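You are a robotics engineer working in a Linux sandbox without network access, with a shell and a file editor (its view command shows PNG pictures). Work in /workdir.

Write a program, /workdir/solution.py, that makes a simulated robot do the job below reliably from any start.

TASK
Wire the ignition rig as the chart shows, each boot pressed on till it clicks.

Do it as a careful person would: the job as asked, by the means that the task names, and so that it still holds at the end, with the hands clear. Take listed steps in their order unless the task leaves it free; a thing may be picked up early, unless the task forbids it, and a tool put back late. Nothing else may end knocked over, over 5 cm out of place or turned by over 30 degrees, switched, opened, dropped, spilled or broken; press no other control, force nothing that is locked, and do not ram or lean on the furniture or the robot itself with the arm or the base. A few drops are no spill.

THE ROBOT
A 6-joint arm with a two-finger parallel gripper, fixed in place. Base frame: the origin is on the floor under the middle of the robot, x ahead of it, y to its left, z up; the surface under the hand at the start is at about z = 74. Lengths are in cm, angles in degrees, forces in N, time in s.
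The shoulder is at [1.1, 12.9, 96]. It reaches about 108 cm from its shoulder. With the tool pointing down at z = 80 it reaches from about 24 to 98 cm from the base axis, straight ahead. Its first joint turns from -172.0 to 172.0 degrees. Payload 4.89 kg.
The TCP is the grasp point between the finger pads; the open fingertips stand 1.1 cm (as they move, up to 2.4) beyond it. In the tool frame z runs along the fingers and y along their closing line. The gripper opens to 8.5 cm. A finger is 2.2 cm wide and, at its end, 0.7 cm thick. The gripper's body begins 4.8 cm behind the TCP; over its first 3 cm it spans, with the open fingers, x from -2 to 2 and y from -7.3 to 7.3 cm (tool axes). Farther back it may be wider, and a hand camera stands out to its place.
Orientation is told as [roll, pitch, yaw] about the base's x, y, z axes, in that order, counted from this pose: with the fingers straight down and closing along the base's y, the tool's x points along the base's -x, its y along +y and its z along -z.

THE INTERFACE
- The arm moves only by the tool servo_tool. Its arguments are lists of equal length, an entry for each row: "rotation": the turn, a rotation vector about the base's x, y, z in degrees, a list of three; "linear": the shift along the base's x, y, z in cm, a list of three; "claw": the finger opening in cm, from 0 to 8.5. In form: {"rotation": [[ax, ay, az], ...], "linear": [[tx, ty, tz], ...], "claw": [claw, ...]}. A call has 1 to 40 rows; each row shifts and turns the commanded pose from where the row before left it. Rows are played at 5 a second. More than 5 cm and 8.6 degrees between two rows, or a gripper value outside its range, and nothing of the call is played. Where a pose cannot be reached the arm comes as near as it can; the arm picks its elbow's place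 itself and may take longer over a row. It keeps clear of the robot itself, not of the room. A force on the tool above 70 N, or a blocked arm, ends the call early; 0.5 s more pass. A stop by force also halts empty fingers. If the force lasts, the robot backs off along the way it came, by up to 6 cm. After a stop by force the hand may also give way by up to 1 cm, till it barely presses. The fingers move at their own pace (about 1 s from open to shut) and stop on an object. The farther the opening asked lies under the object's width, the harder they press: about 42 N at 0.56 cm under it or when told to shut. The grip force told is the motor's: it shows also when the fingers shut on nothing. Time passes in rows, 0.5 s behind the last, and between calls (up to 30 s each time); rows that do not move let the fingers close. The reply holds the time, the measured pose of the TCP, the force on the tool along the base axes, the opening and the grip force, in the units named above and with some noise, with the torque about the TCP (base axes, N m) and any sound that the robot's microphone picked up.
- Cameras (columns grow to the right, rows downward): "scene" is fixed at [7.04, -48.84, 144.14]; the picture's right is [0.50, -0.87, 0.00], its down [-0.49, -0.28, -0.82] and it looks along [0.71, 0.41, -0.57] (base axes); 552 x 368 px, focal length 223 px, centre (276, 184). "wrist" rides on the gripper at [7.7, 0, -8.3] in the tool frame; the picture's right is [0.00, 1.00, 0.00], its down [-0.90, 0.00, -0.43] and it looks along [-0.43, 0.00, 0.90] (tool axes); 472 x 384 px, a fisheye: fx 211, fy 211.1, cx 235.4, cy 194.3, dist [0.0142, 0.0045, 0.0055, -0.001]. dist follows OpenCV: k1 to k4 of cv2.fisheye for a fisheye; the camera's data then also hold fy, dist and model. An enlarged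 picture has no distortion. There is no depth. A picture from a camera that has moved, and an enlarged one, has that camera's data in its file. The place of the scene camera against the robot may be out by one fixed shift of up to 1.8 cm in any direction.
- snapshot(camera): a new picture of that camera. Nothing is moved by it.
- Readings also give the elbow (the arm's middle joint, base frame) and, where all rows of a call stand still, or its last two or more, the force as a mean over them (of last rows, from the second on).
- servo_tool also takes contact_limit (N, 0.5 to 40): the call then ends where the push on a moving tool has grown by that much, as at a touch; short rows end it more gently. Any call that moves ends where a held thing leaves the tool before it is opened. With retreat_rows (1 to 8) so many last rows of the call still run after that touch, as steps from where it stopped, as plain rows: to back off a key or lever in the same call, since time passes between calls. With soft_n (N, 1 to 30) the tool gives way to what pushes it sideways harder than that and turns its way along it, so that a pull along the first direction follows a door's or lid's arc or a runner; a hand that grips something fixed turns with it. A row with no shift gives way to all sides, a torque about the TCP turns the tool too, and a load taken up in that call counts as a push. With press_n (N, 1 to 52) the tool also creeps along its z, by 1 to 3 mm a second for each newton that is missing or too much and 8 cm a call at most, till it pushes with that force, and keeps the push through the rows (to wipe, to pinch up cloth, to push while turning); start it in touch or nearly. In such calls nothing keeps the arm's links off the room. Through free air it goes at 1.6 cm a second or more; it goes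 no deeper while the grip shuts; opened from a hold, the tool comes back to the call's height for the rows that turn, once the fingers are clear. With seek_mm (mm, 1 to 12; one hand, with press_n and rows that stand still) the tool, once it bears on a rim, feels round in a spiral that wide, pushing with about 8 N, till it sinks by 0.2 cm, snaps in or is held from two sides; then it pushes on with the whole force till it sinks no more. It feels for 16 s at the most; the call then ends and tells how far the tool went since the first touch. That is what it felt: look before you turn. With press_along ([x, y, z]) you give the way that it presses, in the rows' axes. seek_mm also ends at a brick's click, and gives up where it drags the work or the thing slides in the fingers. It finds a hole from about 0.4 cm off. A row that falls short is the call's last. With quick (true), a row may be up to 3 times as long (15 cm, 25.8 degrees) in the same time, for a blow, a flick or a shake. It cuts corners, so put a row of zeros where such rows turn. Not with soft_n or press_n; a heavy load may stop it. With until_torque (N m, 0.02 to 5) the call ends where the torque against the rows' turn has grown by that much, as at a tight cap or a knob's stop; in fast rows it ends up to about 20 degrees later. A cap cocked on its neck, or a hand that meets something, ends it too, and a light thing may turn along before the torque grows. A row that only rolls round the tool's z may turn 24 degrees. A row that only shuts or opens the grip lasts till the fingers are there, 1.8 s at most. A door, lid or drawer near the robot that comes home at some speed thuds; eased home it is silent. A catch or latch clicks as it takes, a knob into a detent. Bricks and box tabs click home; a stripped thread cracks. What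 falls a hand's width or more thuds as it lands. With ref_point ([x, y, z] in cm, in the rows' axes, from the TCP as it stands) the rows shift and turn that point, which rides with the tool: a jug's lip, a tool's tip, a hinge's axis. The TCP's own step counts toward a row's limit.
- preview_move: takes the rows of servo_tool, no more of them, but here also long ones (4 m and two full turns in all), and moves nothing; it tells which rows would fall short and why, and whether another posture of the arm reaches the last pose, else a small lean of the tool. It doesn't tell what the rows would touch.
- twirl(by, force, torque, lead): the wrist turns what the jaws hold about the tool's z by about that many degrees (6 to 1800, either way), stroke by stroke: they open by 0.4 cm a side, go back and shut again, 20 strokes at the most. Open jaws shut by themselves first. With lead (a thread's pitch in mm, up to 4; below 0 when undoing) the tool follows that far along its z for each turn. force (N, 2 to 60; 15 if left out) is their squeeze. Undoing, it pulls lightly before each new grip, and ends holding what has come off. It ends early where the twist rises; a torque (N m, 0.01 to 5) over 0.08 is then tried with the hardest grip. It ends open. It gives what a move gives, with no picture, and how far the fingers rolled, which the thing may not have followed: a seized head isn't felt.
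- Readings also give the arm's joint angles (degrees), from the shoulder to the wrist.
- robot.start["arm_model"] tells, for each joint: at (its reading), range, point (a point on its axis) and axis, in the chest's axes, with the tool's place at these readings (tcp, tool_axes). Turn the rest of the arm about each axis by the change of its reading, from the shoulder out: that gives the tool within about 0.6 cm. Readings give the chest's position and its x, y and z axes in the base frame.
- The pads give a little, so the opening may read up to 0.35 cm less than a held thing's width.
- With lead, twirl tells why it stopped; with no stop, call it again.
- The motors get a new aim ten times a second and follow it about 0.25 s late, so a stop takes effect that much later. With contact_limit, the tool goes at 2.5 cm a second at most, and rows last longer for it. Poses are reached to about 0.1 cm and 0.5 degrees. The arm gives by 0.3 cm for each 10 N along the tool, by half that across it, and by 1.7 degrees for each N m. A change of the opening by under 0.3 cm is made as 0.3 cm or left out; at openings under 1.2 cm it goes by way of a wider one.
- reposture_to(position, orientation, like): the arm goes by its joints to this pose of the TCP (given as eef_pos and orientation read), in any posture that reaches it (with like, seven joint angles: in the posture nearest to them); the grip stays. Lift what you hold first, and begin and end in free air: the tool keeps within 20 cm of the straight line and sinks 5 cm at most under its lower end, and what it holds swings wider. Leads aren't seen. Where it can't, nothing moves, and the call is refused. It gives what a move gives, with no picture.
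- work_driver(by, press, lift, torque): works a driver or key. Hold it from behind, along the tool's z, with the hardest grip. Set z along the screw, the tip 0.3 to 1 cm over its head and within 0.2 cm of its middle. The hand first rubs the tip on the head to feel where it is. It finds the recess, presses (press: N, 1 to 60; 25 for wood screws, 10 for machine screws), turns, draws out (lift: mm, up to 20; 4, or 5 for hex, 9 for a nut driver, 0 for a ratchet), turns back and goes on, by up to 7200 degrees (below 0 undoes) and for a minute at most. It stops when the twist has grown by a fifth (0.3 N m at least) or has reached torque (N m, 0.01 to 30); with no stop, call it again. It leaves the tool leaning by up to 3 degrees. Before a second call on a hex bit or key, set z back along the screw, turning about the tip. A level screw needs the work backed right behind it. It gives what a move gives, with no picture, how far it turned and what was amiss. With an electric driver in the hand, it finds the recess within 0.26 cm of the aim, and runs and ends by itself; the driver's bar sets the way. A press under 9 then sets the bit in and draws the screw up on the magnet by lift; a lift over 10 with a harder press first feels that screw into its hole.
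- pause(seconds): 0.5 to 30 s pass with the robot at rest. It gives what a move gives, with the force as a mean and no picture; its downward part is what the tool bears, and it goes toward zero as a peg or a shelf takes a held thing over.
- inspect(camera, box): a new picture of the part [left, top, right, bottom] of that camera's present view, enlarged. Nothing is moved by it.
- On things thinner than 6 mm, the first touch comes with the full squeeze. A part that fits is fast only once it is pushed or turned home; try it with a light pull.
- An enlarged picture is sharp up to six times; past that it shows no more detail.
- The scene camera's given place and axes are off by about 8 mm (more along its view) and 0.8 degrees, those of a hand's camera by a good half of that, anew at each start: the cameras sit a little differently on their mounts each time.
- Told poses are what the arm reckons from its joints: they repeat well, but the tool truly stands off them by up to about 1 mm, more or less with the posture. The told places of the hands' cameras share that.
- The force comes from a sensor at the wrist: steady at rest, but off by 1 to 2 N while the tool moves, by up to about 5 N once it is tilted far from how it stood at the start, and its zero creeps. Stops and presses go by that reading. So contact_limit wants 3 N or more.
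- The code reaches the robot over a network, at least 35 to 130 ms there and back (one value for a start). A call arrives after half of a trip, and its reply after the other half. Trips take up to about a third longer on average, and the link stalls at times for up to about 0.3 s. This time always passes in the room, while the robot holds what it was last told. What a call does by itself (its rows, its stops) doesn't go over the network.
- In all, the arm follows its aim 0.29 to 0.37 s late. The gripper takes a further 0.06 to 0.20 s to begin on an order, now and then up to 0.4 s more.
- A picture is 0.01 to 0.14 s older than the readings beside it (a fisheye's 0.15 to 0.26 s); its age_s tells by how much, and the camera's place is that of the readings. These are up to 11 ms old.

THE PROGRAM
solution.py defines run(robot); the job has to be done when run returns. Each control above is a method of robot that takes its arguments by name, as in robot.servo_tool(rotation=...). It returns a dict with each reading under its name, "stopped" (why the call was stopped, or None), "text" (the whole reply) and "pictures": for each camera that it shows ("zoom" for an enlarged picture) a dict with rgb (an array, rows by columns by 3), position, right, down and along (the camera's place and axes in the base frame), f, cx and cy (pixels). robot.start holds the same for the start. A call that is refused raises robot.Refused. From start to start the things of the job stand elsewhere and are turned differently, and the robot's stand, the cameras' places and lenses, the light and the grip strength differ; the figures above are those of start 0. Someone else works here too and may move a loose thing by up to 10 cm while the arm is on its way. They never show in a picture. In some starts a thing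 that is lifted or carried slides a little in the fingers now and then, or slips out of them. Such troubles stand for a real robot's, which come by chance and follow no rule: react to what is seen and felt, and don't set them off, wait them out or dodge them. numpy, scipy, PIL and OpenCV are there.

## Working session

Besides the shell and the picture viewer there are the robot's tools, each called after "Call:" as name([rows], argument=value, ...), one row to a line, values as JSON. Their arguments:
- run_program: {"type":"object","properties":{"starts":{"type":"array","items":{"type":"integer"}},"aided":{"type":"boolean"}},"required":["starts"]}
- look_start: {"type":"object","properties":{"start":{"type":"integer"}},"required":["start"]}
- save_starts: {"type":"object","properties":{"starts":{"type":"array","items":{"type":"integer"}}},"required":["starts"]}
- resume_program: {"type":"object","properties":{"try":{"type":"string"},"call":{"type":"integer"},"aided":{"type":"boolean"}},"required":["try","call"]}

Start 0 reads:
clock: 0.0
eef_pos: [37.57, 26.47, 110.31]
orientation: [0.0, 0.0, 0.0]
force: [0.0, 0.0, 0.0]
torque: [0.0, 0.0, 0.0]
opening: 8.51
finger_force: 0.1
joint angles: [21.0, -13.8, 0.0, 107.9, 94.0, 90.0, 21.0]
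elbow: [-3.69, -2.99, 137.29]
chest position: [0.01, 0.0, 95.98]
chest axes: [[1.0, 0.0, 0.0], [0.0, 1.0, 0.0], [0.0, 0.0, 1.0]]
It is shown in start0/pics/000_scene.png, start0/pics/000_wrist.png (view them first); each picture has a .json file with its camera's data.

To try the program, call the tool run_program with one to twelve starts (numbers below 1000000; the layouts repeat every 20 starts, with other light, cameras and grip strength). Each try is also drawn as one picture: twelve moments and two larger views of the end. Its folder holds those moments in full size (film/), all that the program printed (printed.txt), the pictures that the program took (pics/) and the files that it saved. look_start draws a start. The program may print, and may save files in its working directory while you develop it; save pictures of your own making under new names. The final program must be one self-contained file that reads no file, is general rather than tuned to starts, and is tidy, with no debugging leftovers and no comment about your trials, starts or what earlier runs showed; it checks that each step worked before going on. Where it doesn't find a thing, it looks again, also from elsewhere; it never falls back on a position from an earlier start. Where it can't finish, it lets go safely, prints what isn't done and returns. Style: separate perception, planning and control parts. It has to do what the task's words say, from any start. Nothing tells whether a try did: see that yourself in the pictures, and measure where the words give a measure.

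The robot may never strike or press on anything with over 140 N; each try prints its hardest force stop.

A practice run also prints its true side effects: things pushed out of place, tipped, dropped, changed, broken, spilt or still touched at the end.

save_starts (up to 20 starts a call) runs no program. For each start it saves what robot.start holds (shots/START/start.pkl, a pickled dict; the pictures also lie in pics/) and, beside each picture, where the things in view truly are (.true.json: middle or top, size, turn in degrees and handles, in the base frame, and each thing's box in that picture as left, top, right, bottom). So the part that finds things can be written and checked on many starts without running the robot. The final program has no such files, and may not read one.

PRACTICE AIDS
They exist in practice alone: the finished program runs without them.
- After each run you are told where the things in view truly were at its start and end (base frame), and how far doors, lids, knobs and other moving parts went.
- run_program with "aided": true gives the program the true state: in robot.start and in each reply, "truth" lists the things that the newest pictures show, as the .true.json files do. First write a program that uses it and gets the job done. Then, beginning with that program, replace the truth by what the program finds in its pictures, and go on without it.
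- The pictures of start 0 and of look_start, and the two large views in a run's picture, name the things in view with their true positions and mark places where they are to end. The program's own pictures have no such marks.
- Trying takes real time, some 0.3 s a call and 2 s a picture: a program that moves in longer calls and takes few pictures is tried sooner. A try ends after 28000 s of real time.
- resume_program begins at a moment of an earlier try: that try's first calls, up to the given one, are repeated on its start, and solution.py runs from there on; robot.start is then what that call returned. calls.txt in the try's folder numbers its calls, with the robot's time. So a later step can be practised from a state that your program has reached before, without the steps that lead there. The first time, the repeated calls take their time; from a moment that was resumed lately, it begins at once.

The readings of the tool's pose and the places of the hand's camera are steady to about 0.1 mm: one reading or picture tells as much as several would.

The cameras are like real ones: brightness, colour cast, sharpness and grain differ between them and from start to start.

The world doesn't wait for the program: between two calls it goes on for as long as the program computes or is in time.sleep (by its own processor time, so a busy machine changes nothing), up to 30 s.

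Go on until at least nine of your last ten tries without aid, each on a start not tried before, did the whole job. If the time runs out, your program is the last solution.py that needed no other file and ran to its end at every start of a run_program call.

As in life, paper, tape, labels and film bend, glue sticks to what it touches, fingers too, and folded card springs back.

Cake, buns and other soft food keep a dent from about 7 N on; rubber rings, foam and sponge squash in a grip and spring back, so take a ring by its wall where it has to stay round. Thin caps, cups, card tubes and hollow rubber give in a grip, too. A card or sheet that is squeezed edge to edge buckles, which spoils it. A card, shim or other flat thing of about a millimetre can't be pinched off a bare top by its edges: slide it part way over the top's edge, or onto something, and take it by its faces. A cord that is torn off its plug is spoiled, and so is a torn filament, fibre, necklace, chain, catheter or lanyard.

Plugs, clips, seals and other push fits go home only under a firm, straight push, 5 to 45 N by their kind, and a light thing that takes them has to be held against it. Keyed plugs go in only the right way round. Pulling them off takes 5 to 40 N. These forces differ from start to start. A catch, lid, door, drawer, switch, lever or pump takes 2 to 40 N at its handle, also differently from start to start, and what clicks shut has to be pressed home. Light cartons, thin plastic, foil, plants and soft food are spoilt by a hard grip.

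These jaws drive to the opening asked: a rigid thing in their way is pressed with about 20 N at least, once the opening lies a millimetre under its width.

```bash
cd /workdir; ls -laR . | head -50; cat start0/pics/*.json; nproc; free -g; python3 -c "import numpy, scipy, cv2, PIL; print(numpy.__version__, scipy.__version__, cv2.__version__, PIL.__version__)"
```

```text
.:
total 16
drwxr-xr-x  4 agent agent 4096 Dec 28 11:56 .
drwxr-xr-x 22 root  root  4096 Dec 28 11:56 ..
drwxr-xr-x  2 agent agent 4096 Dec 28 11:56 pics
drwxr-xr-x  3 agent agent 4096 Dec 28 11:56 start0

./pics:
total 8
drwxr-xr-x 2 agent agent 4096 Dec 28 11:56 .
drwxr-xr-x 4 agent agent 4096 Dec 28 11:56 ..

./start0:
total 12
drwxr-xr-x 3 agent agent 4096 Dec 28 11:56 .
drwxr-xr-x 4 agent agent 4096 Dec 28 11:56 ..
drwxr-xr-x 2 agent agent 4096 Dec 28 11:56 pics

./start0/pics:
total 476
drwxr-xr-x 2 agent agent   4096 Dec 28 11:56 .
drwxr-xr-x 3 agent agent   4096 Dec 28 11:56 ..
-rw-r--r-- 1 agent agent    195 Jan  1  1970 000_scene.json
-rw-r--r-- 1 agent agent 241069 Jan  1  1970 000_scene.png
-rw-r--r-- 1 agent agent    268 Jan  1  1970 000_wrist.json
-rw-r--r-- 1 agent agent 229301 Jan  1  1970 000_wrist.png
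{"position": [7.04, -48.84, 144.14], "right": [0.4985, -0.8669, 0.0], "down": [-0.4923, -0.2831, -0.8231], "along": [0.7136, 0.4103, -0.5679], "f": 222.9, "cx": 276.0, "cy": 184.0, "age_s": 0.04}{"position": [29.9, 26.57, 118.52], "right": [0.0006, 1.0, -0.0016], "down": [0.9023, 0.0002, 0.4311], "along": [0.4311, -0.0017, -0.9023], "f": 211.0, "cx": 235.4, "cy": 194.3, "fy": 211.1, "dist": [0.0142, 0.0045, 0.0055, -0.001], "model": "fisheye", "age_s": 0.177}2
               total        used        free      shared  buff/cache   available
Mem:               3           0           3           0           0           3
Swap:              0           0           0
2.3.5 1.16.1 4.12.0 12.3.0
```

View /workdir/start0/pics/000_scene.png

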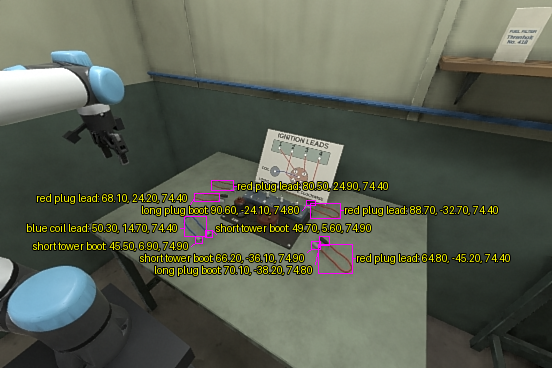

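View /workdir/start0/pics/000_wrist.png

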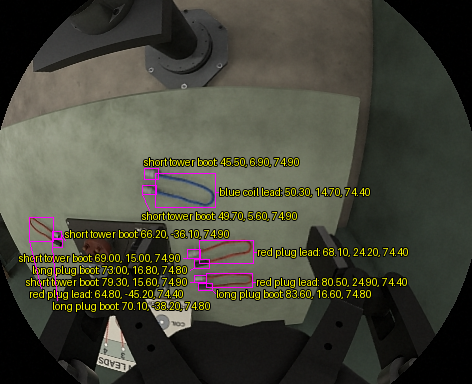

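Call:
save_starts(starts=[0,1,2,3,4,5,6,7,8,9,10,11,12,13,14,15,16,17,18,19])

```text
shots/0: start.pkl, pics/000_scene.true.json, pics/000_wrist.true.json
shots/1: start.pkl, pics/000_scene.true.json, pics/000_wrist.true.json
shots/2: start.pkl, pics/000_scene.true.json, pics/000_wrist.true.json
shots/3: start.pkl, pics/000_scene.true.json, pics/000_wrist.true.json
shots/4: start.pkl, pics/000_scene.true.json, pics/000_wrist.true.json
shots/5: start.pkl, pics/000_scene.true.json, pics/000_wrist.true.json
shots/6: start.pkl, pics/000_scene.true.json, pics/000_wrist.true.json
shots/7: start.pkl, pics/000_scene.true.json, pics/000_wrist.true.json
shots/8: start.pkl, pics/000_scene.true.json, pics/000_wrist.true.json
shots/9: start.pkl, pics/000_scene.true.json, pics/000_wrist.true.json
shots/10: start.pkl, pics/000_scene.true.json, pics/000_wrist.true.json
shots/11: start.pkl, pics/000_scene.true.json, pics/000_wrist.true.json
shots/12: start.pkl, pics/000_scene.true.json, pics/000_wrist.true.json
shots/13: start.pkl, pics/000_scene.true.json, pics/000_wrist.true.json
shots/14: start.pkl, pics/000_scene.true.json, pics/000_wrist.true.json
shots/15: start.pkl, pics/000_scene.true.json, pics/000_wrist.true.json
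shots/16: start.pkl, pics/000_scene.true.json, pics/000_wrist.true.json
shots/17: start.pkl, pics/000_scene.true.json, pics/000_wrist.true.json
shots/18: start.pkl, pics/000_scene.true.json, pics/000_wrist.true.json
shots/19: start.pkl, pics/000_scene.true.json, pics/000_wrist.true.json
```

Call:
look_start(start=1)

```text
clock: 0.0
eef_pos: [46.87, -38.35, 106.4]
orientation: [0.0, 0.0, 0.0]
force: [0.0, 0.0, 0.0]
torque: [0.0, 0.0, 0.0]
opening: 8.51
finger_force: 0.0
joint angles: [-57.0, 8.1, 0.0, 93.0, 101.0, 90.0, -57.0]
elbow: [9.81, -4.6, 138.11]
chest position: [-0.0, 0.01, 95.99]
chest axes: [[1.0, 0.0, 0.0], [0.0, 1.0, 0.0], [0.0, 0.0, 1.0]]
pictures: runs/002_start1/pics/000_scene.png, runs/002_start1/pics/000_wrist.png
```

```bash
cd /workdir; cat shots/0/pics/000_scene.true.json; echo; cat shots/0/pics/000_wrist.true.json; echo; python3 -c "
import pickle
d=pickle.load(open('shots/0/start.pkl','rb'))
for k,v in d.items():
    if k=='pictures':
        for c,p in v.items(): print(c,{a:(b.shape if hasattr(b,'shape') else b) for a,b in p.items()})
    else: print(k,':',v)
"; ls shots/0/pics
```

```text
{"time_s": 0.0, "things": [{"name": "blue coil lead", "centre": [50.3, 14.7, 74.4], "corners": [[46.0, 8.3, 74.9], [50.2, 7.0, 74.9], [54.0, 19.7, 74.3], [50.8, 20.9, 74.3]], "top_z": 75.0, "box": [184, 216, 206, 236]}, {"name": "short tower boot", "centre": [45.5, 6.9, 74.9], "size": [1.8, 1.8, 3.2], "yaw": -97.0, "tilt": 90, "foot_top_z": [74.0, 75.8], "box": [195, 236, 202, 243]}, {"name": "short tower boot", "centre": [49.7, 5.6, 74.9], "size": [1.8, 1.8, 3.2], "yaw": -126.0, "tilt": 90, "foot_top_z": [74.0, 75.8], "box": [205, 230, 212, 237]}, {"name": "red plug lead", "centre": [68.1, 24.2, 74.4], "corners": [[65.1, 29.5, 74.3], [68.5, 16.4, 74.9], [72.3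, 18.7, 74.8], [68.6, 30.2, 74.3]], "top_z": 75.0, "box": [194, 193, 219, 201]}, {"name": "short tower boot", "centre": [69.0, 15.0, 74.9], "size": [1.8, 1.8, 3.2], "yaw": -66.0, "tilt": 90, "foot_top_z": [74.0, 75.8]}, {"name": "long plug boot", "centre": [73.0, 16.8, 74.8], "size": [1.6, 1.6, 4.2], "yaw": -72.0, "tilt": 90, "foot_top_z": [74.0, 75.6]}, {"name": "red plug lead", "centre": [80.5, 24.9, 74.4], "corners": [[78.7, 30.7, 74.3], [79.1, 17.1, 74.9], [83.4, 18.6, 74.8], [82.2, 30.6, 74.3]], "top_z": 75.0, "box": [211, 180, 233, 190]}, {"name": "short tower boot", "centre": [79.3, 15.6, 74.9], "size": [1.8, 1.8, 3.2], "yaw": -78.0, "tilt": 90, "foot_top_z": [74.0, 75.8]}, {"name": "long plug boot", "centre": [83.6, 16.6, 74.8], "size": [1.6, 1.6, 4.2], "yaw": -84.0, "tilt": 90, "foot_top_z": [74.0, 75.6]}, {"name": "red plug lead", "centre": [64.8, -45.2, 74.4], "corners": [[60.8, -49.2, 74.3], [64.1, -50.8, 74.3], [69.4, -40.0, 74.8], [65.7, -37.5, 74.9]], "top_z": 75.0, "box": [318, 244, 352, 273]}, {"name": "short tower boot", "centre": [66.2, -36.1, 74.9], "size": [1.8, 1.8, 3.2], "yaw": -107.0, "tilt": 90, "foot_top_z": [74.0, 75.8], "box": [311, 241, 320, 249]}, {"name": "long plug boot", "centre": [70.1, -38.2, 74.8], "size": [1.6, 1.6, 4.2], "yaw": -61.0, "tilt": 90, "foot_top_z": [74.0, 75.6], "box": [319, 236, 329, 245]}, {"name": "red plug lead", "centre": [88.7, -32.7, 74.4], "corners": [[86.2, -25.3, 74.9], [86.7, -38.0, 74.3], [90.3, -38.1, 74.3], [90.7, -26.1, 74.8]], "top_z": 75.0, "box": [310, 203, 340, 218]}, {"name": "long plug boot", "centre": [90.6, -24.1, 74.8], "size": [1.6, 1.6, 4.2], "yaw": -36.0, "tilt": 90, "foot_top_z": [74.0, 75.6], "box": [306, 200, 315, 205]}]}
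{"time_s": 0.0, "things": [{"name": "blue coil lead", "centre": [50.3, 14.7, 74.4], "corners": [[46.0, 8.3, 74.9], [50.2, 7.0, 74.9], [54.0, 19.7, 74.3], [50.8, 20.9, 74.3]], "top_z": 75.0, "box": [155, 173, 215, 207]}, {"name": "short tower boot", "centre": [45.5, 6.9, 74.9], "size": [1.8, 1.8, 3.2], "yaw": -97.0, "tilt": 90, "foot_top_z": [74.0, 75.8], "box": [144, 168, 158, 179]}, {"name": "short tower boot", "centre": [49.7, 5.6, 74.9], "size": [1.8, 1.8, 3.2], "yaw": -126.0, "tilt": 90, "foot_top_z": [74.0, 75.8], "box": [142, 185, 156, 194]}, {"name": "red plug lead", "centre": [68.1, 24.2, 74.4], "corners": [[65.1, 29.5, 74.3], [68.5, 16.4, 74.9], [72.3, 18.7, 74.8], [68.6, 30.2, 74.3]], "top_z": 75.0, "box": [199, 240, 253, 263]}, {"name": "short tower boot", "centre": [69.0, 15.0, 74.9], "size": [1.8, 1.8, 3.2], "yaw": -66.0, "tilt": 90, "foot_top_z": [74.0, 75.8], "box": [187, 249, 200, 258]}, {"name": "long plug boot", "centre": [73.0, 16.8, 74.8], "size": [1.6, 1.6, 4.2], "yaw": -72.0, "tilt": 90, "foot_top_z": [74.0, 75.6], "box": [194, 259, 209, 268]}, {"name": "red plug lead", "centre": [80.5, 24.9, 74.4], "corners": [[78.7, 30.7, 74.3], [79.1, 17.1, 74.9], [83.4, 18.6, 74.8], [82.2, 30.6, 74.3]], "top_z": 75.0, "box": [206, 273, 252, 287]}, {"name": "short tower boot", "centre": [79.3, 15.6, 74.9], "size": [1.8, 1.8, 3.2], "yaw": -78.0, "tilt": 90, "foot_top_z": [74.0, 75.8], "box": [194, 275, 206, 282]}, {"name": "long plug boot", "centre": [83.6, 16.6, 74.8], "size": [1.6, 1.6, 4.2], "yaw": -84.0, "tilt": 90, "foot_top_z": [74.0, 75.6], "box": [198, 283, 212, 290]}, {"name": "red plug lead", "centre": [64.8, -45.2, 74.4], "corners": [[60.8, -49.2, 74.3], [64.1, -50.8, 74.3], [69.4, -40.0, 74.8], [65.7, -37.5, 74.9]], "top_z": 75.0, "box": [29, 217, 53,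 241]}, {"name": "short tower boot", "centre": [66.2, -36.1, 74.9], "size": [1.8, 1.8, 3.2], "yaw": -107.0, "tilt": 90, "foot_top_z": [74.0, 75.8], "box": [52, 231, 61, 238]}, {"name": "long plug boot", "centre": [70.1, -38.2, 74.8], "size": [1.6, 1.6, 4.2], "yaw": -61.0, "tilt": 90, "foot_top_z": [74.0, 75.6], "box": [52, 239, 62, 247]}, {"name": "red plug lead", "centre": [88.7, -32.7, 74.4], "corners": [[86.2, -25.3, 74.9], [86.7, -38.0, 74.3], [90.3, -38.1, 74.3], [90.7, -26.1, 74.8]], "top_z": 75.0}, {"name": "long plug boot", "centre": [90.6, -24.1, 74.8], "size": [1.6, 1.6, 4.2], "yaw": -36.0, "tilt": 90, "foot_top_z": [74.0, 75.6]}]}
stopped : None
text : clock: 0.0
eef_pos: [37.57, 26.47, 110.31]
orientation: [0.0, 0.0, 0.0]
force: [0.0, 0.0, 0.0]
torque: [0.0, 0.0, 0.0]
opening: 8.51
finger_force: 0.1
joint angles: [21.0, -13.8, 0.0, 107.9, 94.0, 90.0, 21.0]
elbow: [-3.69, -2.99, 137.29]
chest position: [0.01, 0.0, 95.98]
chest axes: [[1.0, 0.0, 0.0], [0.0, 1.0, 0.0], [0.0, 0.0, 1.0]]
clock : 0.0
eef_pos : [37.57, 26.47, 110.31]
orientation : [0.0, 0.0, 0.0]
force : [0.0, 0.0, 0.0]
torque : [0.0, 0.0, 0.0]
opening : 8.51
finger_force : 0.1
joint angles : [21.0, -13.8, 0.0, 107.9, 94.0, 90.0, 21.0]
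elbow : [-3.69, -2.99, 137.29]
chest position : [0.01, 0.0, 95.98]
chest axes : [[1.0, 0.0, 0.0], [0.0, 1.0, 0.0], [0.0, 0.0, 1.0]]
scene {'position': (3,), 'right': (3,), 'down': (3,), 'along': (3,), 'f': 222.9, 'cx': 276.0, 'cy': 184.0, 'age_s': 0.04, 'rgb': (368, 552, 3)}
wrist {'position': (3,), 'right': (3,), 'down': (3,), 'along': (3,), 'f': 211.0, 'cx': 235.4, 'cy': 194.3, 'fy': 211.1, 'dist': (4,), 'model': 'fisheye', 'age_s': 0.177, 'rgb': (384, 472, 3)}
arm_model : {'at': [21.0, -13.82, 0.0, 107.88, 94.05, 90.0, 21.04], 'range': [[-170.0, 170.0], [-95.0, 112.0], [0.0, 0.0], [2.0, 164.0], [-66.0, 273.0], [-170.0, 170.0], [-175.0, 175.0]], 'point': [[6.0, 0.0, 0.0], [1.06, 12.88, 0.0], [1.06, 12.88, 0.0], [-3.73, -2.98, 41.27], [32.78, 11.03, 38.49], [28.23, 22.88, 38.49], [37.56, 26.47, 28.49]], 'axis': [[0.0, 0.0, 1.0], [-0.3583, 0.9336, 0.0], [0.0, 0.0, 0.0], [-0.3583, 0.9336, 0.0], [0.3583, -0.9336, 0.0], [-0.9336, -0.3583, 0.0003], [-0.0003, -0.0001, -1.0]], 'slides': [False, False, False, False, False, False, False], 'tcp': [37.56, 26.46, 14.29], 'tool_axes': [[-1.0, 0.0007, 0.0003], [0.0007, 1.0, -0.0001], [-0.0003, -0.0001, -1.0]]}
000_scene.json
000_scene.png
000_scene.true.json
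000_wrist.json
000_wrist.png
000_wrist.true.json
```

View /workdir/runs/002_start1/pics/000_scene.png

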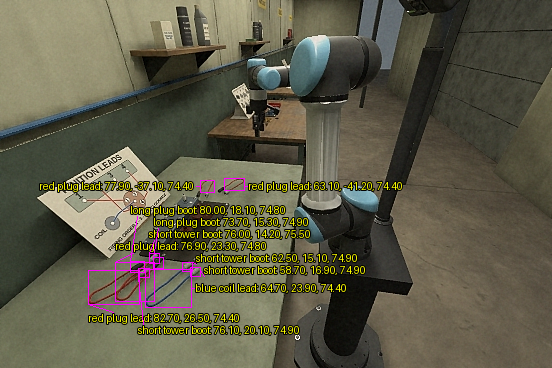

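```bash
cd /workdir; mkdir -p v; python3 -c "
import pickle, numpy as np, cv2
for cam in ('scene','wrist'):
  for h in range(2):
    ims=[]
    for s in range(10*h,10*h+10):
        d=pickle.load(open(f'shots/{s}/start.pkl','rb'))
        im=d['pictures'][cam]['rgb'].copy()
        im=cv2.resize(im,(552,368)) if cam=='scene' else cv2.resize(im,(472,384))
        cv2.putText(im,str(s),(5,20),0,0.7,(255,255,0),2)
        ims.append(im)
    ims+= [ims[0]*0]*2
    M=np.vstack([np.hstack(ims[i*3:i*3+3]) for i in range(4)])
    cv2.imwrite(f'v/{cam}{h}.png',M[:,:,::-1])
for s in range(20):
    d=pickle.load(open(f'shots/{s}/start.pkl','rb'))
    p=d['pictures']
    print(s,d['eef_pos'],d['orientation'],p['scene']['position'],p['scene']['f'],p['scene']['rgb'].shape,p['wrist']['f'],p['wrist']['rgb'].shape,np.round(p['wrist']['position']-np.array(d['eef_pos']),2),p['wrist']['along'],d['chest position'])
"
```

```text
0 [37.57, 26.47, 110.31] [0.0, 0.0, 0.0] [  7.04 -48.84 144.14] 222.9 (368, 552, 3) 211.0 (384, 472, 3) [-7.67  0.1   8.21] [ 0.4311 -0.0017 -0.9023] [0.01, 0.0, 95.98]
1 [46.87, -38.35, 106.4] [0.0, 0.0, 0.0] [ 22.39  62.61 144.25] 233.6 (368, 552, 3) 211.0 (384, 472, 3) [-7.71 -0.09  8.25] [ 4.321e-01  3.000e-04 -9.019e-01] [-0.0, 0.01, 95.99]
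2 [55.98, -3.08, 110.12] [0.0, 0.0, 0.0] [ 22.8   62.86 144.05] 278.7 (368, 552, 3) 211.0 (384, 472, 3) [-7.76  0.04  8.25] [ 0.4304 -0.0015 -0.9027] [0.0, 0.01, 96.01]
3 [54.74, 12.03, 109.14] [0.0, 0.0, 0.1] [ 23.63 -49.11 143.59] 275.4 (368, 552, 3) 211.0 (384, 472, 3) [-7.64 -0.06  8.27] [ 4.317e-01  6.000e-04 -9.021e-01] [-0.01, -0.01, 96.01]
4 [56.04, -6.54, 112.13] [-0.2, -0.1, 0.2] [ 23.31 -48.67 143.61] 223.6 (368, 552, 3) 211.0 (384, 472, 3) [-7.74  0.09  8.26] [ 0.4315 -0.002  -0.9021] [0.0, -0.02, 95.99]
5 [42.87, -35.18, 112.51] [-0.1, 0.0, 0.1] [ 39.17  62.77 144.2 ] 213.9 (368, 552, 3) 211.0 (384, 472, 3) [-7.71 -0.05  8.25] [ 4.281e-01 -9.000e-04 -9.037e-01] [0.0, -0.01, 95.99]
6 [44.94, -26.29, 104.0] [0.0, 0.0, 0.0] [ 39.88  62.88 143.86] 230.9 (368, 552, 3) 211.0 (384, 472, 3) [-7.61  0.05  8.27] [ 4.297e-01  1.000e-04 -9.030e-01] [-0.0, -0.0, 96.01]
7 [49.84, 30.21, 108.97] [0.0, 0.0, 0.0] [  6.62  63.69 143.82] 212.9 (368, 552, 3) 211.0 (384, 472, 3) [-7.75 -0.07  8.25] [ 0.4299 -0.001  -0.9028] [0.01, 0.01, 95.98]
8 [38.76, 43.88, 109.31] [0.0, -0.1, 0.0] [  6.75 -48.01 128.72] 280.5 (368, 552, 3) 211.0 (384, 472, 3) [-7.74 -0.11  8.23] [ 0.4305  0.0011 -0.9026] [0.0, -0.02, 95.99]
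9 [56.23, 19.33, 106.38] [0.0, 0.0, 0.0] [ 23.45 -48.1  128.21] 200.2 (368, 552, 3) 211.0 (384, 472, 3) [-7.65  0.06  8.24] [ 0.4304  0.0017 -0.9026] [-0.01, 0.01, 96.0]
10 [36.96, 34.68, 111.23] [0.0, 0.0, 0.0] [ 40.78 -47.83 128.08] 259.1 (368, 552, 3) 211.0 (384, 472, 3) [-7.69  0.04  8.3 ] [ 4.307e-01 -1.000e-04 -9.025e-01] [-0.0, 0.01, 96.02]
11 [55.79, 5.47, 104.89] [0.1, 0.1, 0.0] [ 22.53 -63.04 143.75] 234.6 (368, 552, 3) 211.0 (384, 472, 3) [-7.62 -0.05  8.25] [ 0.4305  0.0017 -0.9026] [0.01, 0.0, 96.01]
12 [38.48, -32.36, 112.63] [-0.1, 0.0, 0.0] [ 40.19 -49.29 143.  ] 206.0 (368, 552, 3) 211.0 (384, 472, 3) [-7.61 -0.01  8.25] [ 0.4303 -0.0018 -0.9027] [0.01, -0.02, 95.99]
13 [41.14, 36.68, 103.07] [0.0, 0.0, 0.0] [  6.58 -48.32 144.08] 264.5 (368, 552, 3) 211.0 (384, 472, 3) [-7.7  -0.08  8.25] [ 4.291e-01 -1.000e-04 -9.032e-01] [0.01, 0.01, 96.0]
14 [43.67, -6.8, 104.47] [0.0, 0.0, 0.0] [ 41.83 -63.94 143.85] 213.1 (368, 552, 3) 211.0 (384, 472, 3) [-7.63 -0.08  8.24] [ 4.315e-01  6.000e-04 -9.021e-01] [-0.0, -0.01, 96.0]
15 [57.28, -21.24, 111.46] [0.0, 0.0, 0.0] [ 23.52  63.32 128.04] 211.4 (368, 552, 3) 211.0 (384, 472, 3) [-7.68  0.09  8.26] [ 4.307e-01  1.000e-04 -9.024e-01] [0.01, 0.0, 96.0]
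16 [52.42, 13.4, 103.47] [0.0, 0.0, 0.1] [  6.16  48.53 143.61] 226.7 (368, 552, 3) 211.0 (384, 472, 3) [-7.69  0.07  8.24] [ 0.4302 -0.     -0.9028] [0.01, -0.01, 96.01]
17 [49.23, -20.76, 103.73] [-0.1, 0.0, 0.1] [  7.34 -64.   144.47] 216.8 (368, 552, 3) 211.0 (384, 472, 3) [-7.76 -0.04  8.24] [ 0.4314 -0.0012 -0.9022] [0.0, -0.0, 96.01]
18 [62.58, 4.52, 110.39] [0.0, -0.1, 0.0] [  6.84  48.94 143.85] 215.5 (368, 552, 3) 211.0 (384, 472, 3) [-7.73 -0.06  8.25] [ 0.4317  0.0012 -0.9021] [-0.0, -0.0, 96.01]
19 [36.05, 29.45, 103.31] [0.0, 0.0, 0.0] [ 39.1  -63.67 143.4 ] 217.6 (368, 552, 3) 211.0 (384, 472, 3) [-7.73 -0.05  8.28] [ 0.4293  0.0011 -0.9032] [-0.01, 0.01, 96.0]
```

View /workdir/v/scene0.png

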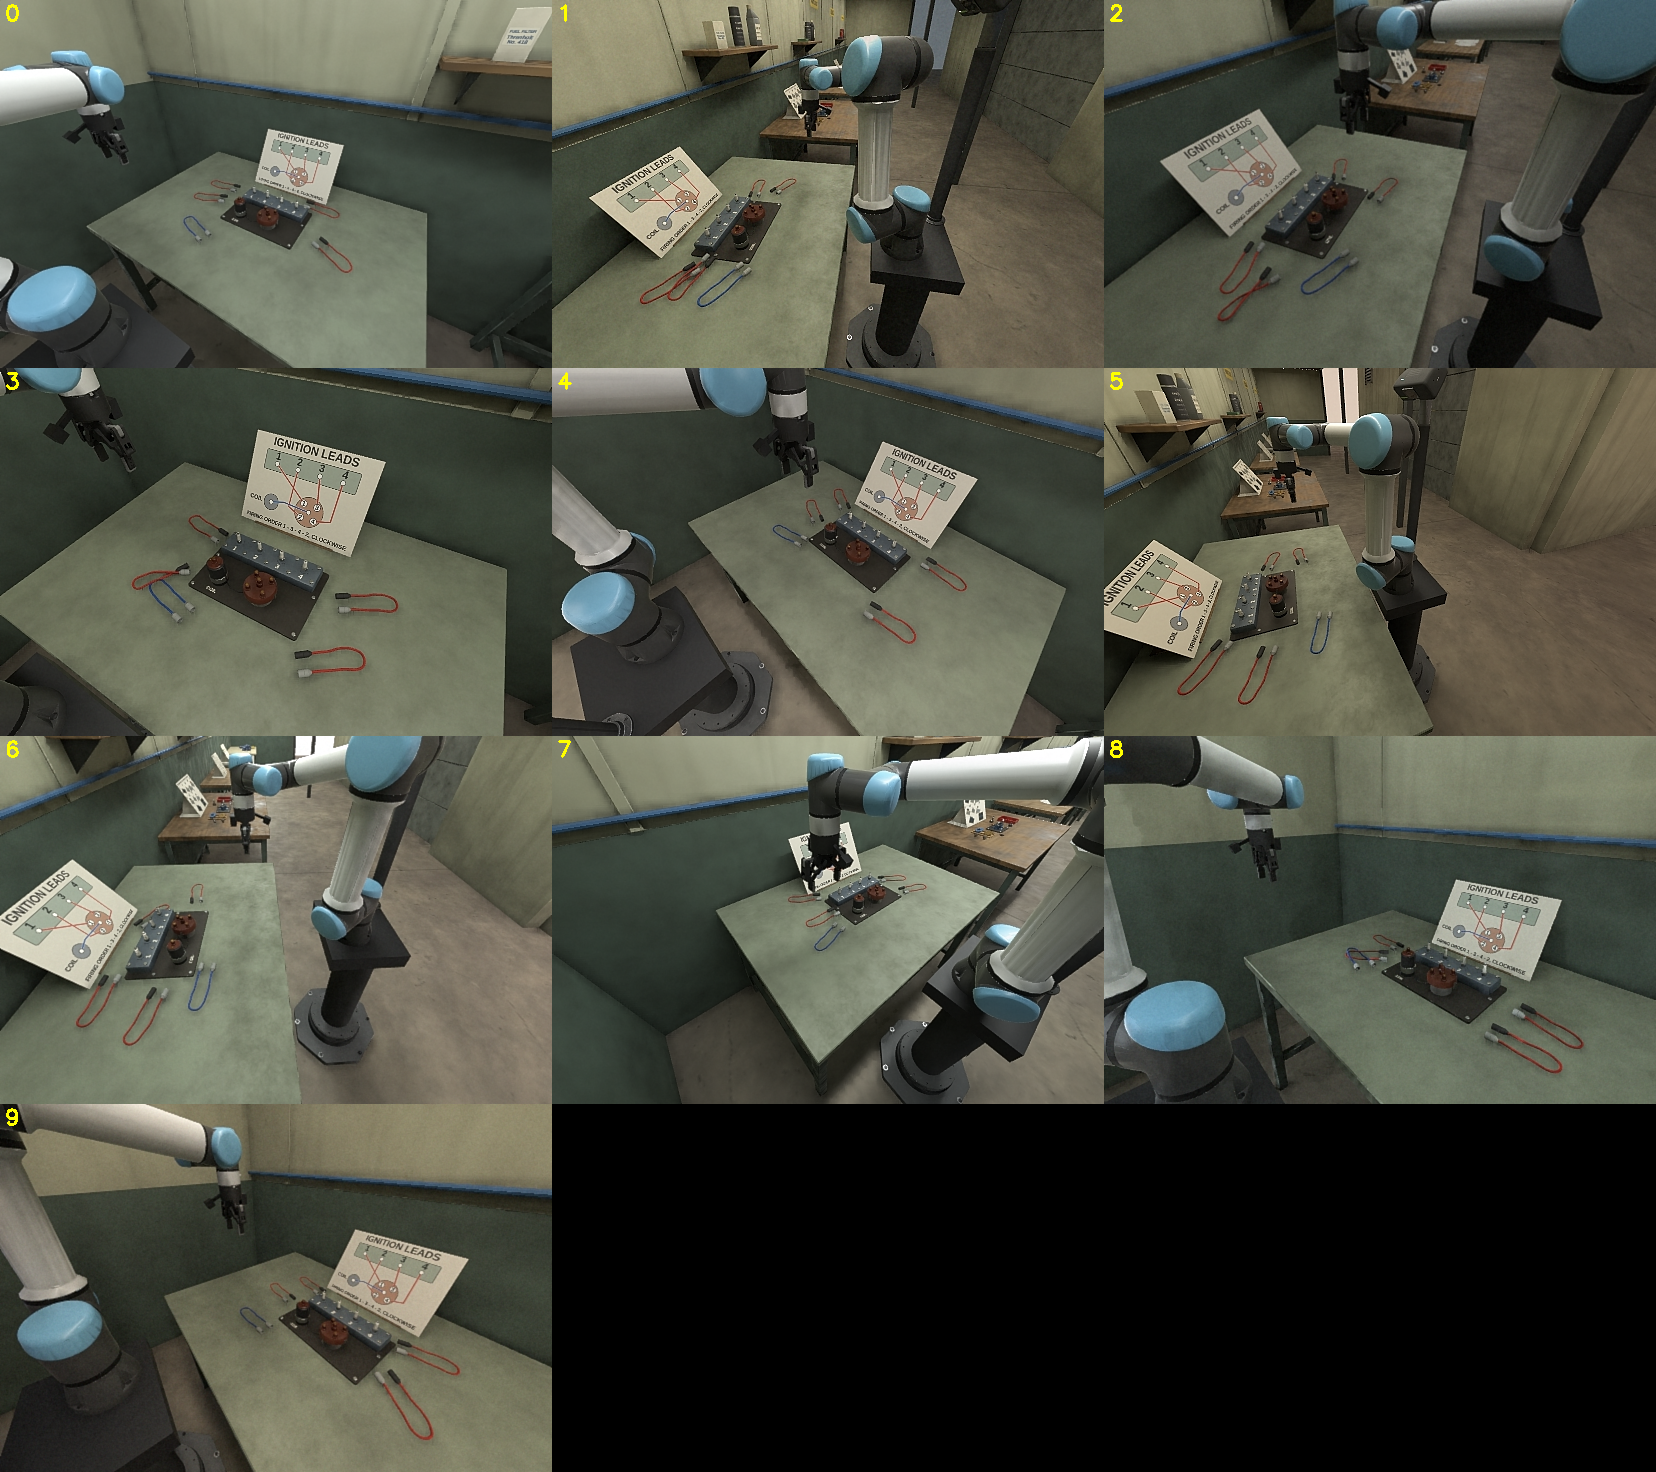

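View /workdir/v/scene1.png

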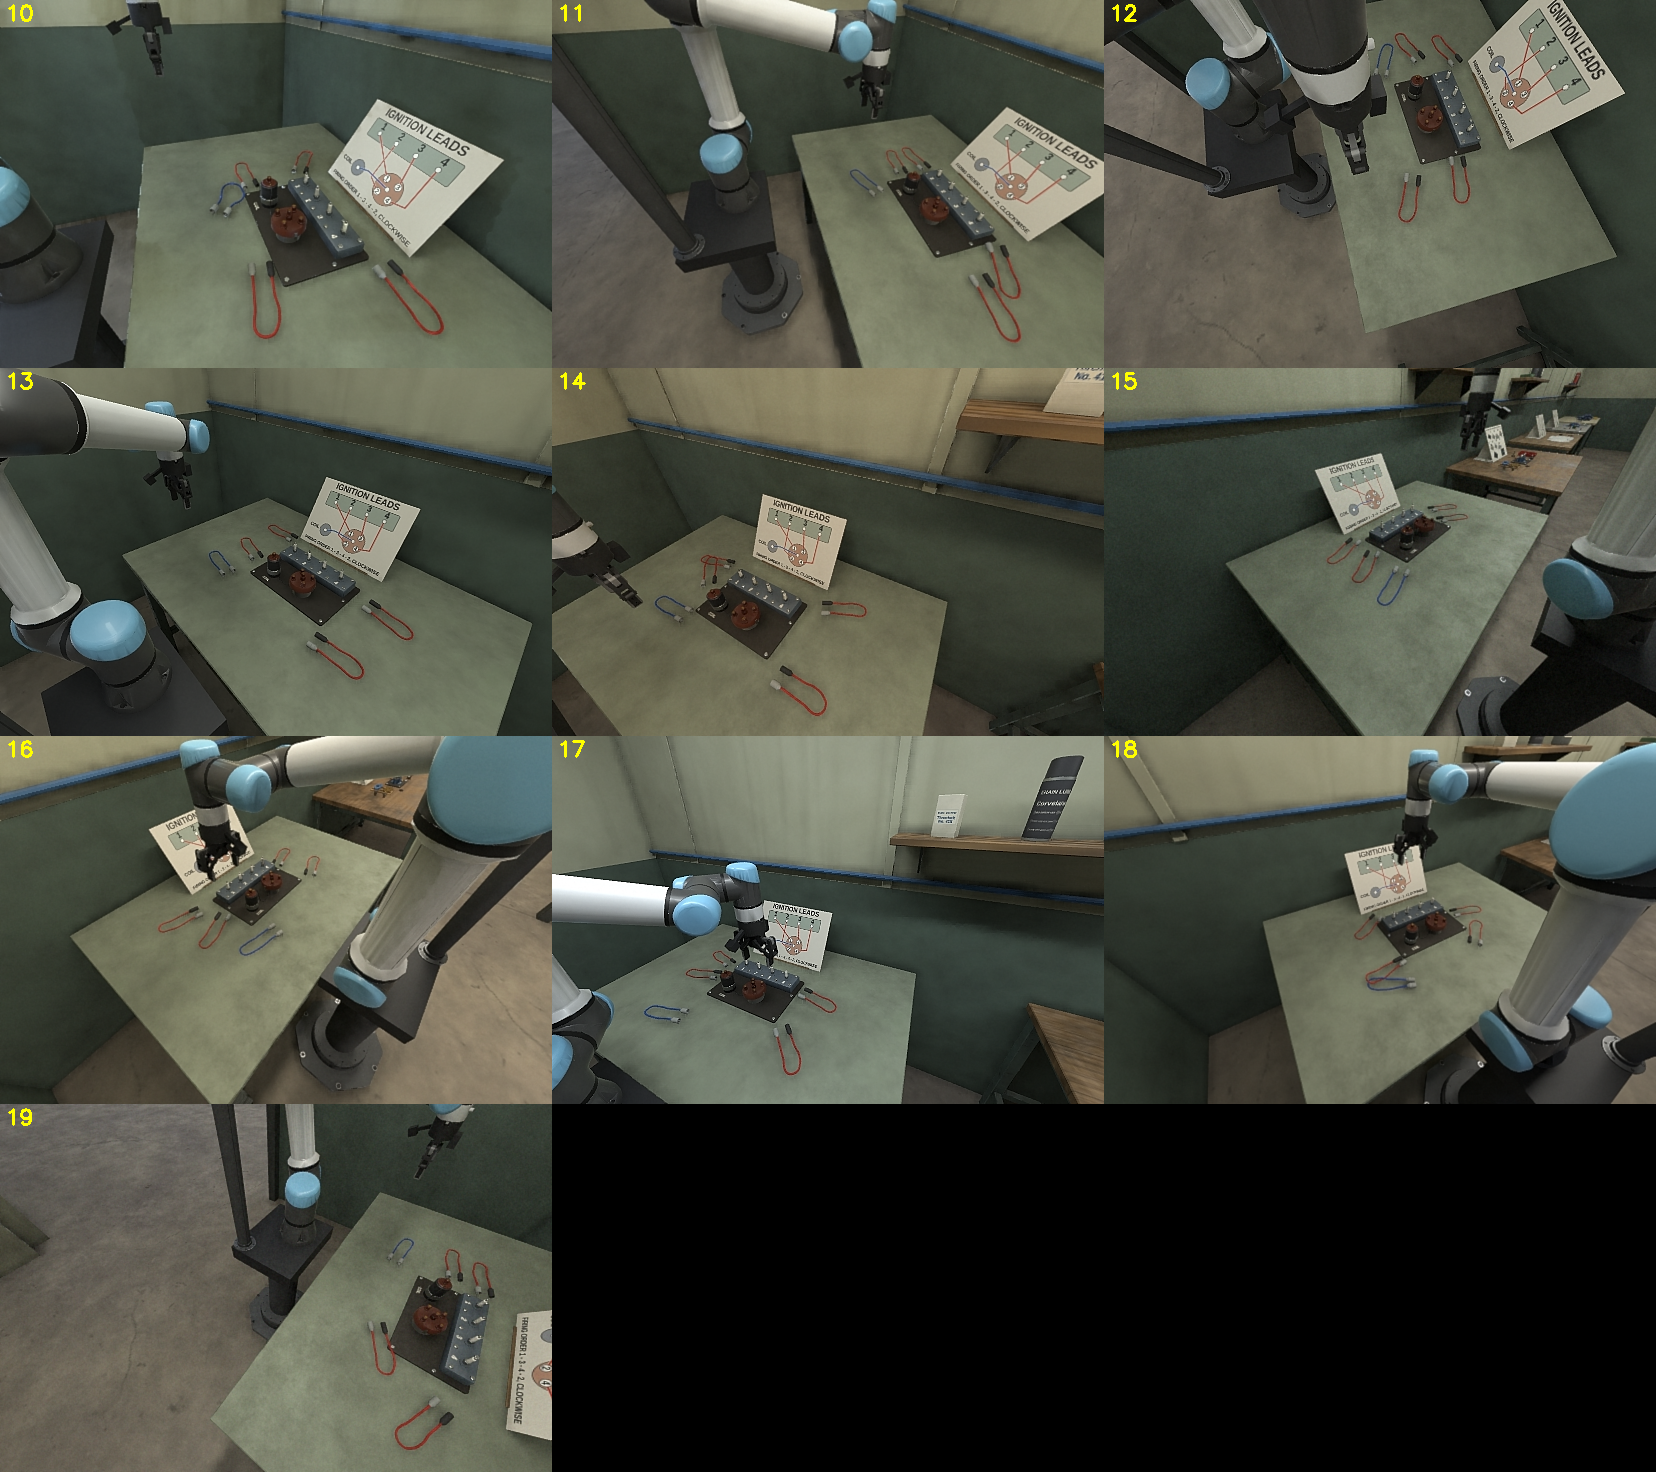

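```bash
cd /workdir; python3 -c "
import json
for s in range(20):
    seen={}
    for c in ('scene','wrist'):
        for t in json.load(open(f'shots/{s}/pics/000_{c}.true.json'))['things']:
            seen[(t['name'],tuple(t['centre']))]=t
    print(s, len(seen), set(k[0] for k in seen)-{'blue coil lead','red plug lead','short tower boot','long plug boot'})
    print('   ',[ (k[0][0],*k[1],t.get('yaw'),t.get('tilt')) for k,t in seen.items() if 'boot' in k[0]])
"
```

```text
0 14 set()
    [('s', 45.5, 6.9, 74.9, -97.0, 90), ('s', 49.7, 5.6, 74.9, -126.0, 90), ('s', 69.0, 15.0, 74.9, -66.0, 90), ('l', 73.0, 16.8, 74.8, -72.0, 90), ('s', 79.3, 15.6, 74.9, -78.0, 90), ('l', 83.6, 16.6, 74.8, -84.0, 90), ('s', 66.2, -36.1, 74.9, -107.0, 90), ('l', 70.1, -38.2, 74.8, -61.0, 90), ('l', 90.6, -24.1, 74.8, -36.0, 90)]
1 15 set()
    [('s', 58.7, 16.9, 74.9, -69.0, 90), ('s', 62.5, 15.1, 74.9, -122.0, 90), ('s', 76.0, 14.2, 75.5, -87.0, 98), ('l', 73.7, 15.3, 74.9, -50.0, 95), ('s', 76.1, 20.1, 74.9, 52.0, 90), ('l', 80.0, 18.1, 74.8, -116.0, 90), ('s', 64.2, -32.0, 74.9, -106.0, 90), ('l', 68.2, -34.0, 74.8, -60.0, 90), ('s', 73.9, -28.7, 74.9, -73.0, 90), ('l', 78.4, -28.2, 74.8, -27.0, 90)]
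2 15 set()
    [('s', 50.5, 16.2, 74.9, -105.0, 90), ('s', 54.5, 14.3, 74.9, -135.0, 90), ('s', 68.5, 29.4, 75.1, 175.0, 100), ('l', 72.4, 28.8, 74.8, -177.0, 90), ('s', 80.0, 21.6, 74.9, -84.0, 90), ('l', 83.7, 22.7, 74.8, -81.0, 90), ('s', 53.2, -14.1, 74.9, -93.0, 90), ('l', 57.5, -15.1, 74.8, -47.0, 90), ('s', 73.1, -22.4, 74.9, -62.0, 90), ('l', 77.3, -21.0, 74.8, -15.0, 90)]
3 15 set()
    [('s', 40.0, -6.6, 74.9, 172.0, 90), ('s', 44.3, -7.6, 74.9, -105.0, 90), ('s', 52.8, 1.6, 75.0, 59.0, 88), ('l', 53.6, 3.4, 74.9, -24.0, 95), ('s', 68.3, 2.0, 74.9, -95.0, 90), ('l', 72.7, 1.7, 74.8, -101.0, 90), ('s', 43.7, -43.5, 74.9, -49.0, 90), ('l', 47.6, -41.2, 74.8, -3.0, 90), ('s', 64.1, -45.9, 74.9, -55.0, 90), ('l', 68.1, -44.0, 74.8, -9.0, 90)]
4 15 set()
    [('s', 59.8, 3.8, 74.9, -69.0, 90), ('s', 64.1, 4.6, 74.9, -98.0, 90), ('s', 74.3, 10.8, 74.9, -112.0, 90), ('l', 78.4, 9.2, 74.8, -118.0, 90), ('s', 90.3, 8.8, 74.9, -117.0, 90), ('l', 94.3, 6.8, 74.8, -123.0, 90), ('s', 56.7, -36.9, 74.9, -76.0, 90), ('l', 61.1, -36.6, 74.8, -29.0, 90), ('s', 87.9, -39.3, 74.9, -84.0, 90), ('l', 92.3, -39.7, 74.8, -38.0, 90)]
5 15 set()
    [('s', 37.3, 3.8, 74.9, -98.0, 90), ('s', 41.5, 2.4, 74.9, -127.0, 90), ('s', 58.0, 12.6, 74.9, -104.0, 90), ('l', 62.3, 11.6, 74.8, -110.0, 90), ('s', 73.2, 5.2, 74.9, -114.0, 90), ('l', 77.3, 3.5, 74.8, -120.0, 90), ('s', 43.5, -39.8, 74.9, -78.0, 90), ('l', 47.9, -39.6, 74.8, -31.0, 90), ('s', 60.7, -38.7, 74.9, -98.0, 90), ('l', 64.9, -40.1, 74.8, -52.0, 90)]
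6 14 set()
    [('s', 58.3, 10.1, 74.9, -85.0, 90), ('s', 62.7, 9.8, 74.9, -114.0, 90), ('s', 72.6, 19.8, 74.9, -97.0, 90), ('l', 77.0, 19.3, 74.8, -103.0, 90), ('s', 90.4, 13.2, 74.9, -88.0, 90), ('l', 94.8, 13.4, 74.8, -94.0, 90), ('s', 69.9, -31.9, 74.9, -76.0, 90), ('l', 74.3, -31.7, 74.8, -30.0, 90), ('l', 94.1, -16.6, 74.8, -66.0, 90)]
7 15 set()
    [('s', 56.1, 15.0, 74.9, -65.0, 90), ('s', 60.3, 16.2, 74.9, -94.0, 90), ('s', 65.7, 10.1, 74.9, -86.0, 90), ('l', 70.1, 10.4, 74.8, -92.0, 90), ('s', 80.9, 9.7, 74.9, -115.0, 90), ('l', 84.9, 7.8, 74.8, -121.0, 90), ('s', 55.3, -32.6, 74.9, -101.0, 90), ('l', 59.4, -34.2, 74.8, -54.0, 90), ('s', 71.0, -31.8, 74.9, -112.0, 90), ('l', 74.7, -34.2, 74.8, -66.0, 90)]
8 15 set()
    [('s', 60.2, 26.4, 75.0, -30.0, 88), ('s', 66.1, 24.3, 75.0, -26.0, 87), ('s', 71.2, 23.7, 74.9, -159.0, 91), ('l', 75.5, 28.1, 74.9, -90.0, 86), ('s', 80.9, 28.1, 74.9, -88.0, 90), ('l', 85.4, 28.3, 74.8, -94.0, 90), ('s', 64.0, -24.9, 74.9, -80.0, 90), ('l', 68.5, -24.9, 74.8, -33.0, 90), ('s', 78.2, -25.8, 74.9, -91.0, 90), ('l', 82.6, -26.7, 74.8, -45.0, 90)]
9 13 set()
    [('s', 50.1, -3.3, 74.9, -77.0, 90), ('s', 54.5, -3.2, 74.9, -107.0, 90), ('s', 69.6, 5.4, 74.9, -91.0, 90), ('l', 74.0, 5.4, 74.8, -97.0, 90), ('s', 66.6, -41.1, 74.9, -111.0, 90), ('l', 70.4, -43.5, 74.8, -65.0, 90), ('s', 81.3, -40.5, 74.9, -66.0, 90), ('l', 85.6, -39.4, 74.8, -20.0, 90)]
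10 15 set()
    [('s', 44.4, 13.8, 74.9, 85.0, 90), ('s', 47.8, 11.0, 74.9, 20.0, 90), ('s', 55.7, 22.3, 74.9, 1.0, 90), ('l', 60.1, 22.8, 74.8, -89.0, 90), ('s', 76.6, 26.4, 74.9, -119.0, 90), ('l', 80.5, 24.3, 74.8, -125.0, 90), ('s', 49.0, -11.6, 74.9, -97.0, 90), ('l', 53.3, -12.9, 74.8, -50.0, 90), ('s', 77.7, -22.5, 74.9, -83.0, 90), ('l', 82.2, -22.7, 74.8, -36.0, 90)]
11 15 set()
    [('s', 56.1, -6.7, 74.9, -61.0, 90), ('s', 60.2, -5.3, 74.9, -91.0, 90), ('s', 71.6, 2.9, 74.9, -92.0, 90), ('l', 76.0, 2.8, 74.8, -98.0, 90), ('s', 83.1, 2.3, 74.9, -79.0, 90), ('l', 87.4, 3.2, 74.8, -85.0, 90), ('s', 70.9, -47.7, 74.9, -93.0, 90), ('l', 75.2, -48.7, 74.8, -46.0, 90), ('s', 83.4, -39.9, 74.9, -111.0, 90), ('l', 87.2, -42.2, 74.8, -65.0, 90)]
12 15 set()
    [('s', 54.4, 15.4, 74.9, -105.0, 90), ('s', 58.4, 13.6, 74.9, -134.0, 90), ('s', 70.9, 17.3, 74.9, -67.0, 90), ('l', 75.0, 19.1, 74.8, -73.0, 90), ('s', 85.5, 11.7, 74.9, -69.0, 90), ('l', 89.6, 13.4, 74.8, -75.0, 90), ('s', 53.0, -31.6, 74.9, -110.0, 90), ('l', 56.8, -33.8, 74.8, -64.0, 90), ('s', 70.7, -29.9, 74.9, -97.0, 90), ('l', 74.9, -31.2, 74.8, -51.0, 90)]
13 15 set()
    [('s', 46.3, 24.8, 74.9, -91.0, 90), ('s', 50.6, 24.0, 74.9, -120.0, 90), ('s', 61.1, 24.8, 74.9, -103.0, 90), ('l', 65.5, 23.9, 74.8, -108.0, 90), ('s', 82.4, 23.2, 74.9, -85.0, 90), ('l', 86.8, 23.7, 74.8, -91.0, 90), ('s', 46.8, -20.9, 74.9, -79.0, 90), ('l', 51.3, -20.9, 74.8, -33.0, 90), ('s', 71.2, -24.6, 74.9, -90.0, 90), ('l', 75.5, -25.4, 74.8, -43.0, 90)]
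14 15 set()
    [('s', 49.7, 5.1, 74.9, -76.0, 90), ('s', 54.0, 5.4, 74.9, -105.0, 90), ('s', 65.3, 11.9, 74.9, -57.0, 89), ('l', 68.9, 9.3, 74.8, -36.0, 90), ('s', 76.7, 10.5, 75.0, -76.0, 86), ('l', 80.1, 12.0, 74.8, -3.0, 90), ('s', 50.7, -40.3, 74.9, -84.0, 90), ('l', 55.2, -40.7, 74.8, -38.0, 90), ('s', 78.4, -40.8, 74.9, -58.0, 90), ('l', 82.6, -39.2, 74.8, -12.0, 90)]
15 15 set()
    [('s', 55.9, 13.6, 74.9, -63.0, 90), ('s', 60.1, 14.9, 74.9, -92.0, 90), ('s', 70.9, 12.8, 74.9, -59.0, 90), ('l', 74.7, 15.1, 74.8, -65.0, 90), ('s', 82.9, 12.2, 74.9, -71.0, 90), ('l', 87.1, 13.7, 74.8, -76.0, 90), ('s', 64.7, -30.2, 74.9, -112.0, 90), ('l', 68.5, -32.5, 74.8, -65.0, 90), ('s', 74.6, -37.9, 74.9, -111.0, 90), ('l', 78.4, -40.2, 74.8, -65.0, 90)]
16 15 set()
    [('s', 38.7, 4.8, 74.9, -91.0, 90), ('s', 43.0, 4.0, 74.9, -121.0, 90), ('s', 59.9, 11.2, 74.9, -65.0, 90), ('l', 63.9, 13.2, 74.8, -71.0, 90), ('s', 70.3, 17.5, 74.9, -100.0, 90), ('l', 74.6, 16.8, 74.8, -106.0, 90), ('s', 47.7, -35.7, 74.9, -62.0, 90), ('l', 51.9, -34.4, 74.8, -16.0, 90), ('s', 65.1, -31.9, 74.9, -66.0, 90), ('l', 69.4, -30.9, 74.8, -19.0, 90)]
17 15 set()
    [('s', 35.4, 11.8, 74.9, -67.0, 90), ('s', 39.7, 12.8, 74.9, -97.0, 90), ('s', 58.0, 18.3, 74.9, -70.0, 90), ('l', 62.1, 19.9, 74.8, -75.0, 90), ('s', 67.6, 20.6, 74.9, -100.0, 90), ('l', 71.9, 19.9, 74.8, -106.0, 90), ('s', 46.3, -26.4, 74.9, -126.0, 90), ('l', 49.3, -29.6, 74.8, -79.0, 90), ('s', 64.9, -26.3, 74.9, -92.0, 90), ('l', 69.2, -27.2, 74.8, -46.0, 90)]
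18 15 set()
    [('s', 37.9, 17.8, 74.9, 158.0, 90), ('s', 40.0, 16.8, 75.0, -177.0, 86), ('s', 47.8, 15.1, 74.9, -171.0, 90), ('l', 50.3, 16.0, 74.8, -149.0, 89), ('s', 75.0, 10.0, 74.9, -54.0, 90), ('l', 78.5, 12.7, 74.8, -60.0, 90), ('s', 40.6, -21.0, 74.9, -46.0, 90), ('l', 44.3, -18.5, 74.8, 0.0, 90), ('s', 59.0, -25.6, 74.9, -96.0, 90), ('l', 63.2, -26.9, 74.8, -50.0, 90)]
19 15 set()
    [('s', 42.3, 16.2, 74.9, -85.0, 90), ('s', 46.7, 15.8, 74.9, -114.0, 90), ('s', 64.1, 20.1, 74.9, -72.0, 90), ('l', 68.3, 21.6, 74.8, -78.0, 90), ('s', 74.9, 18.6, 74.9, -71.0, 90), ('l', 79.1, 20.1, 74.8, -77.0, 90), ('s', 47.6, -19.1, 74.9, -159.0, 90), ('l', 51.6, -17.0, 74.8, -82.0, 90), ('s', 70.5, -30.8, 74.9, -110.0, 90), ('l', 74.3, -33.1, 74.8, -63.0, 90)]
```

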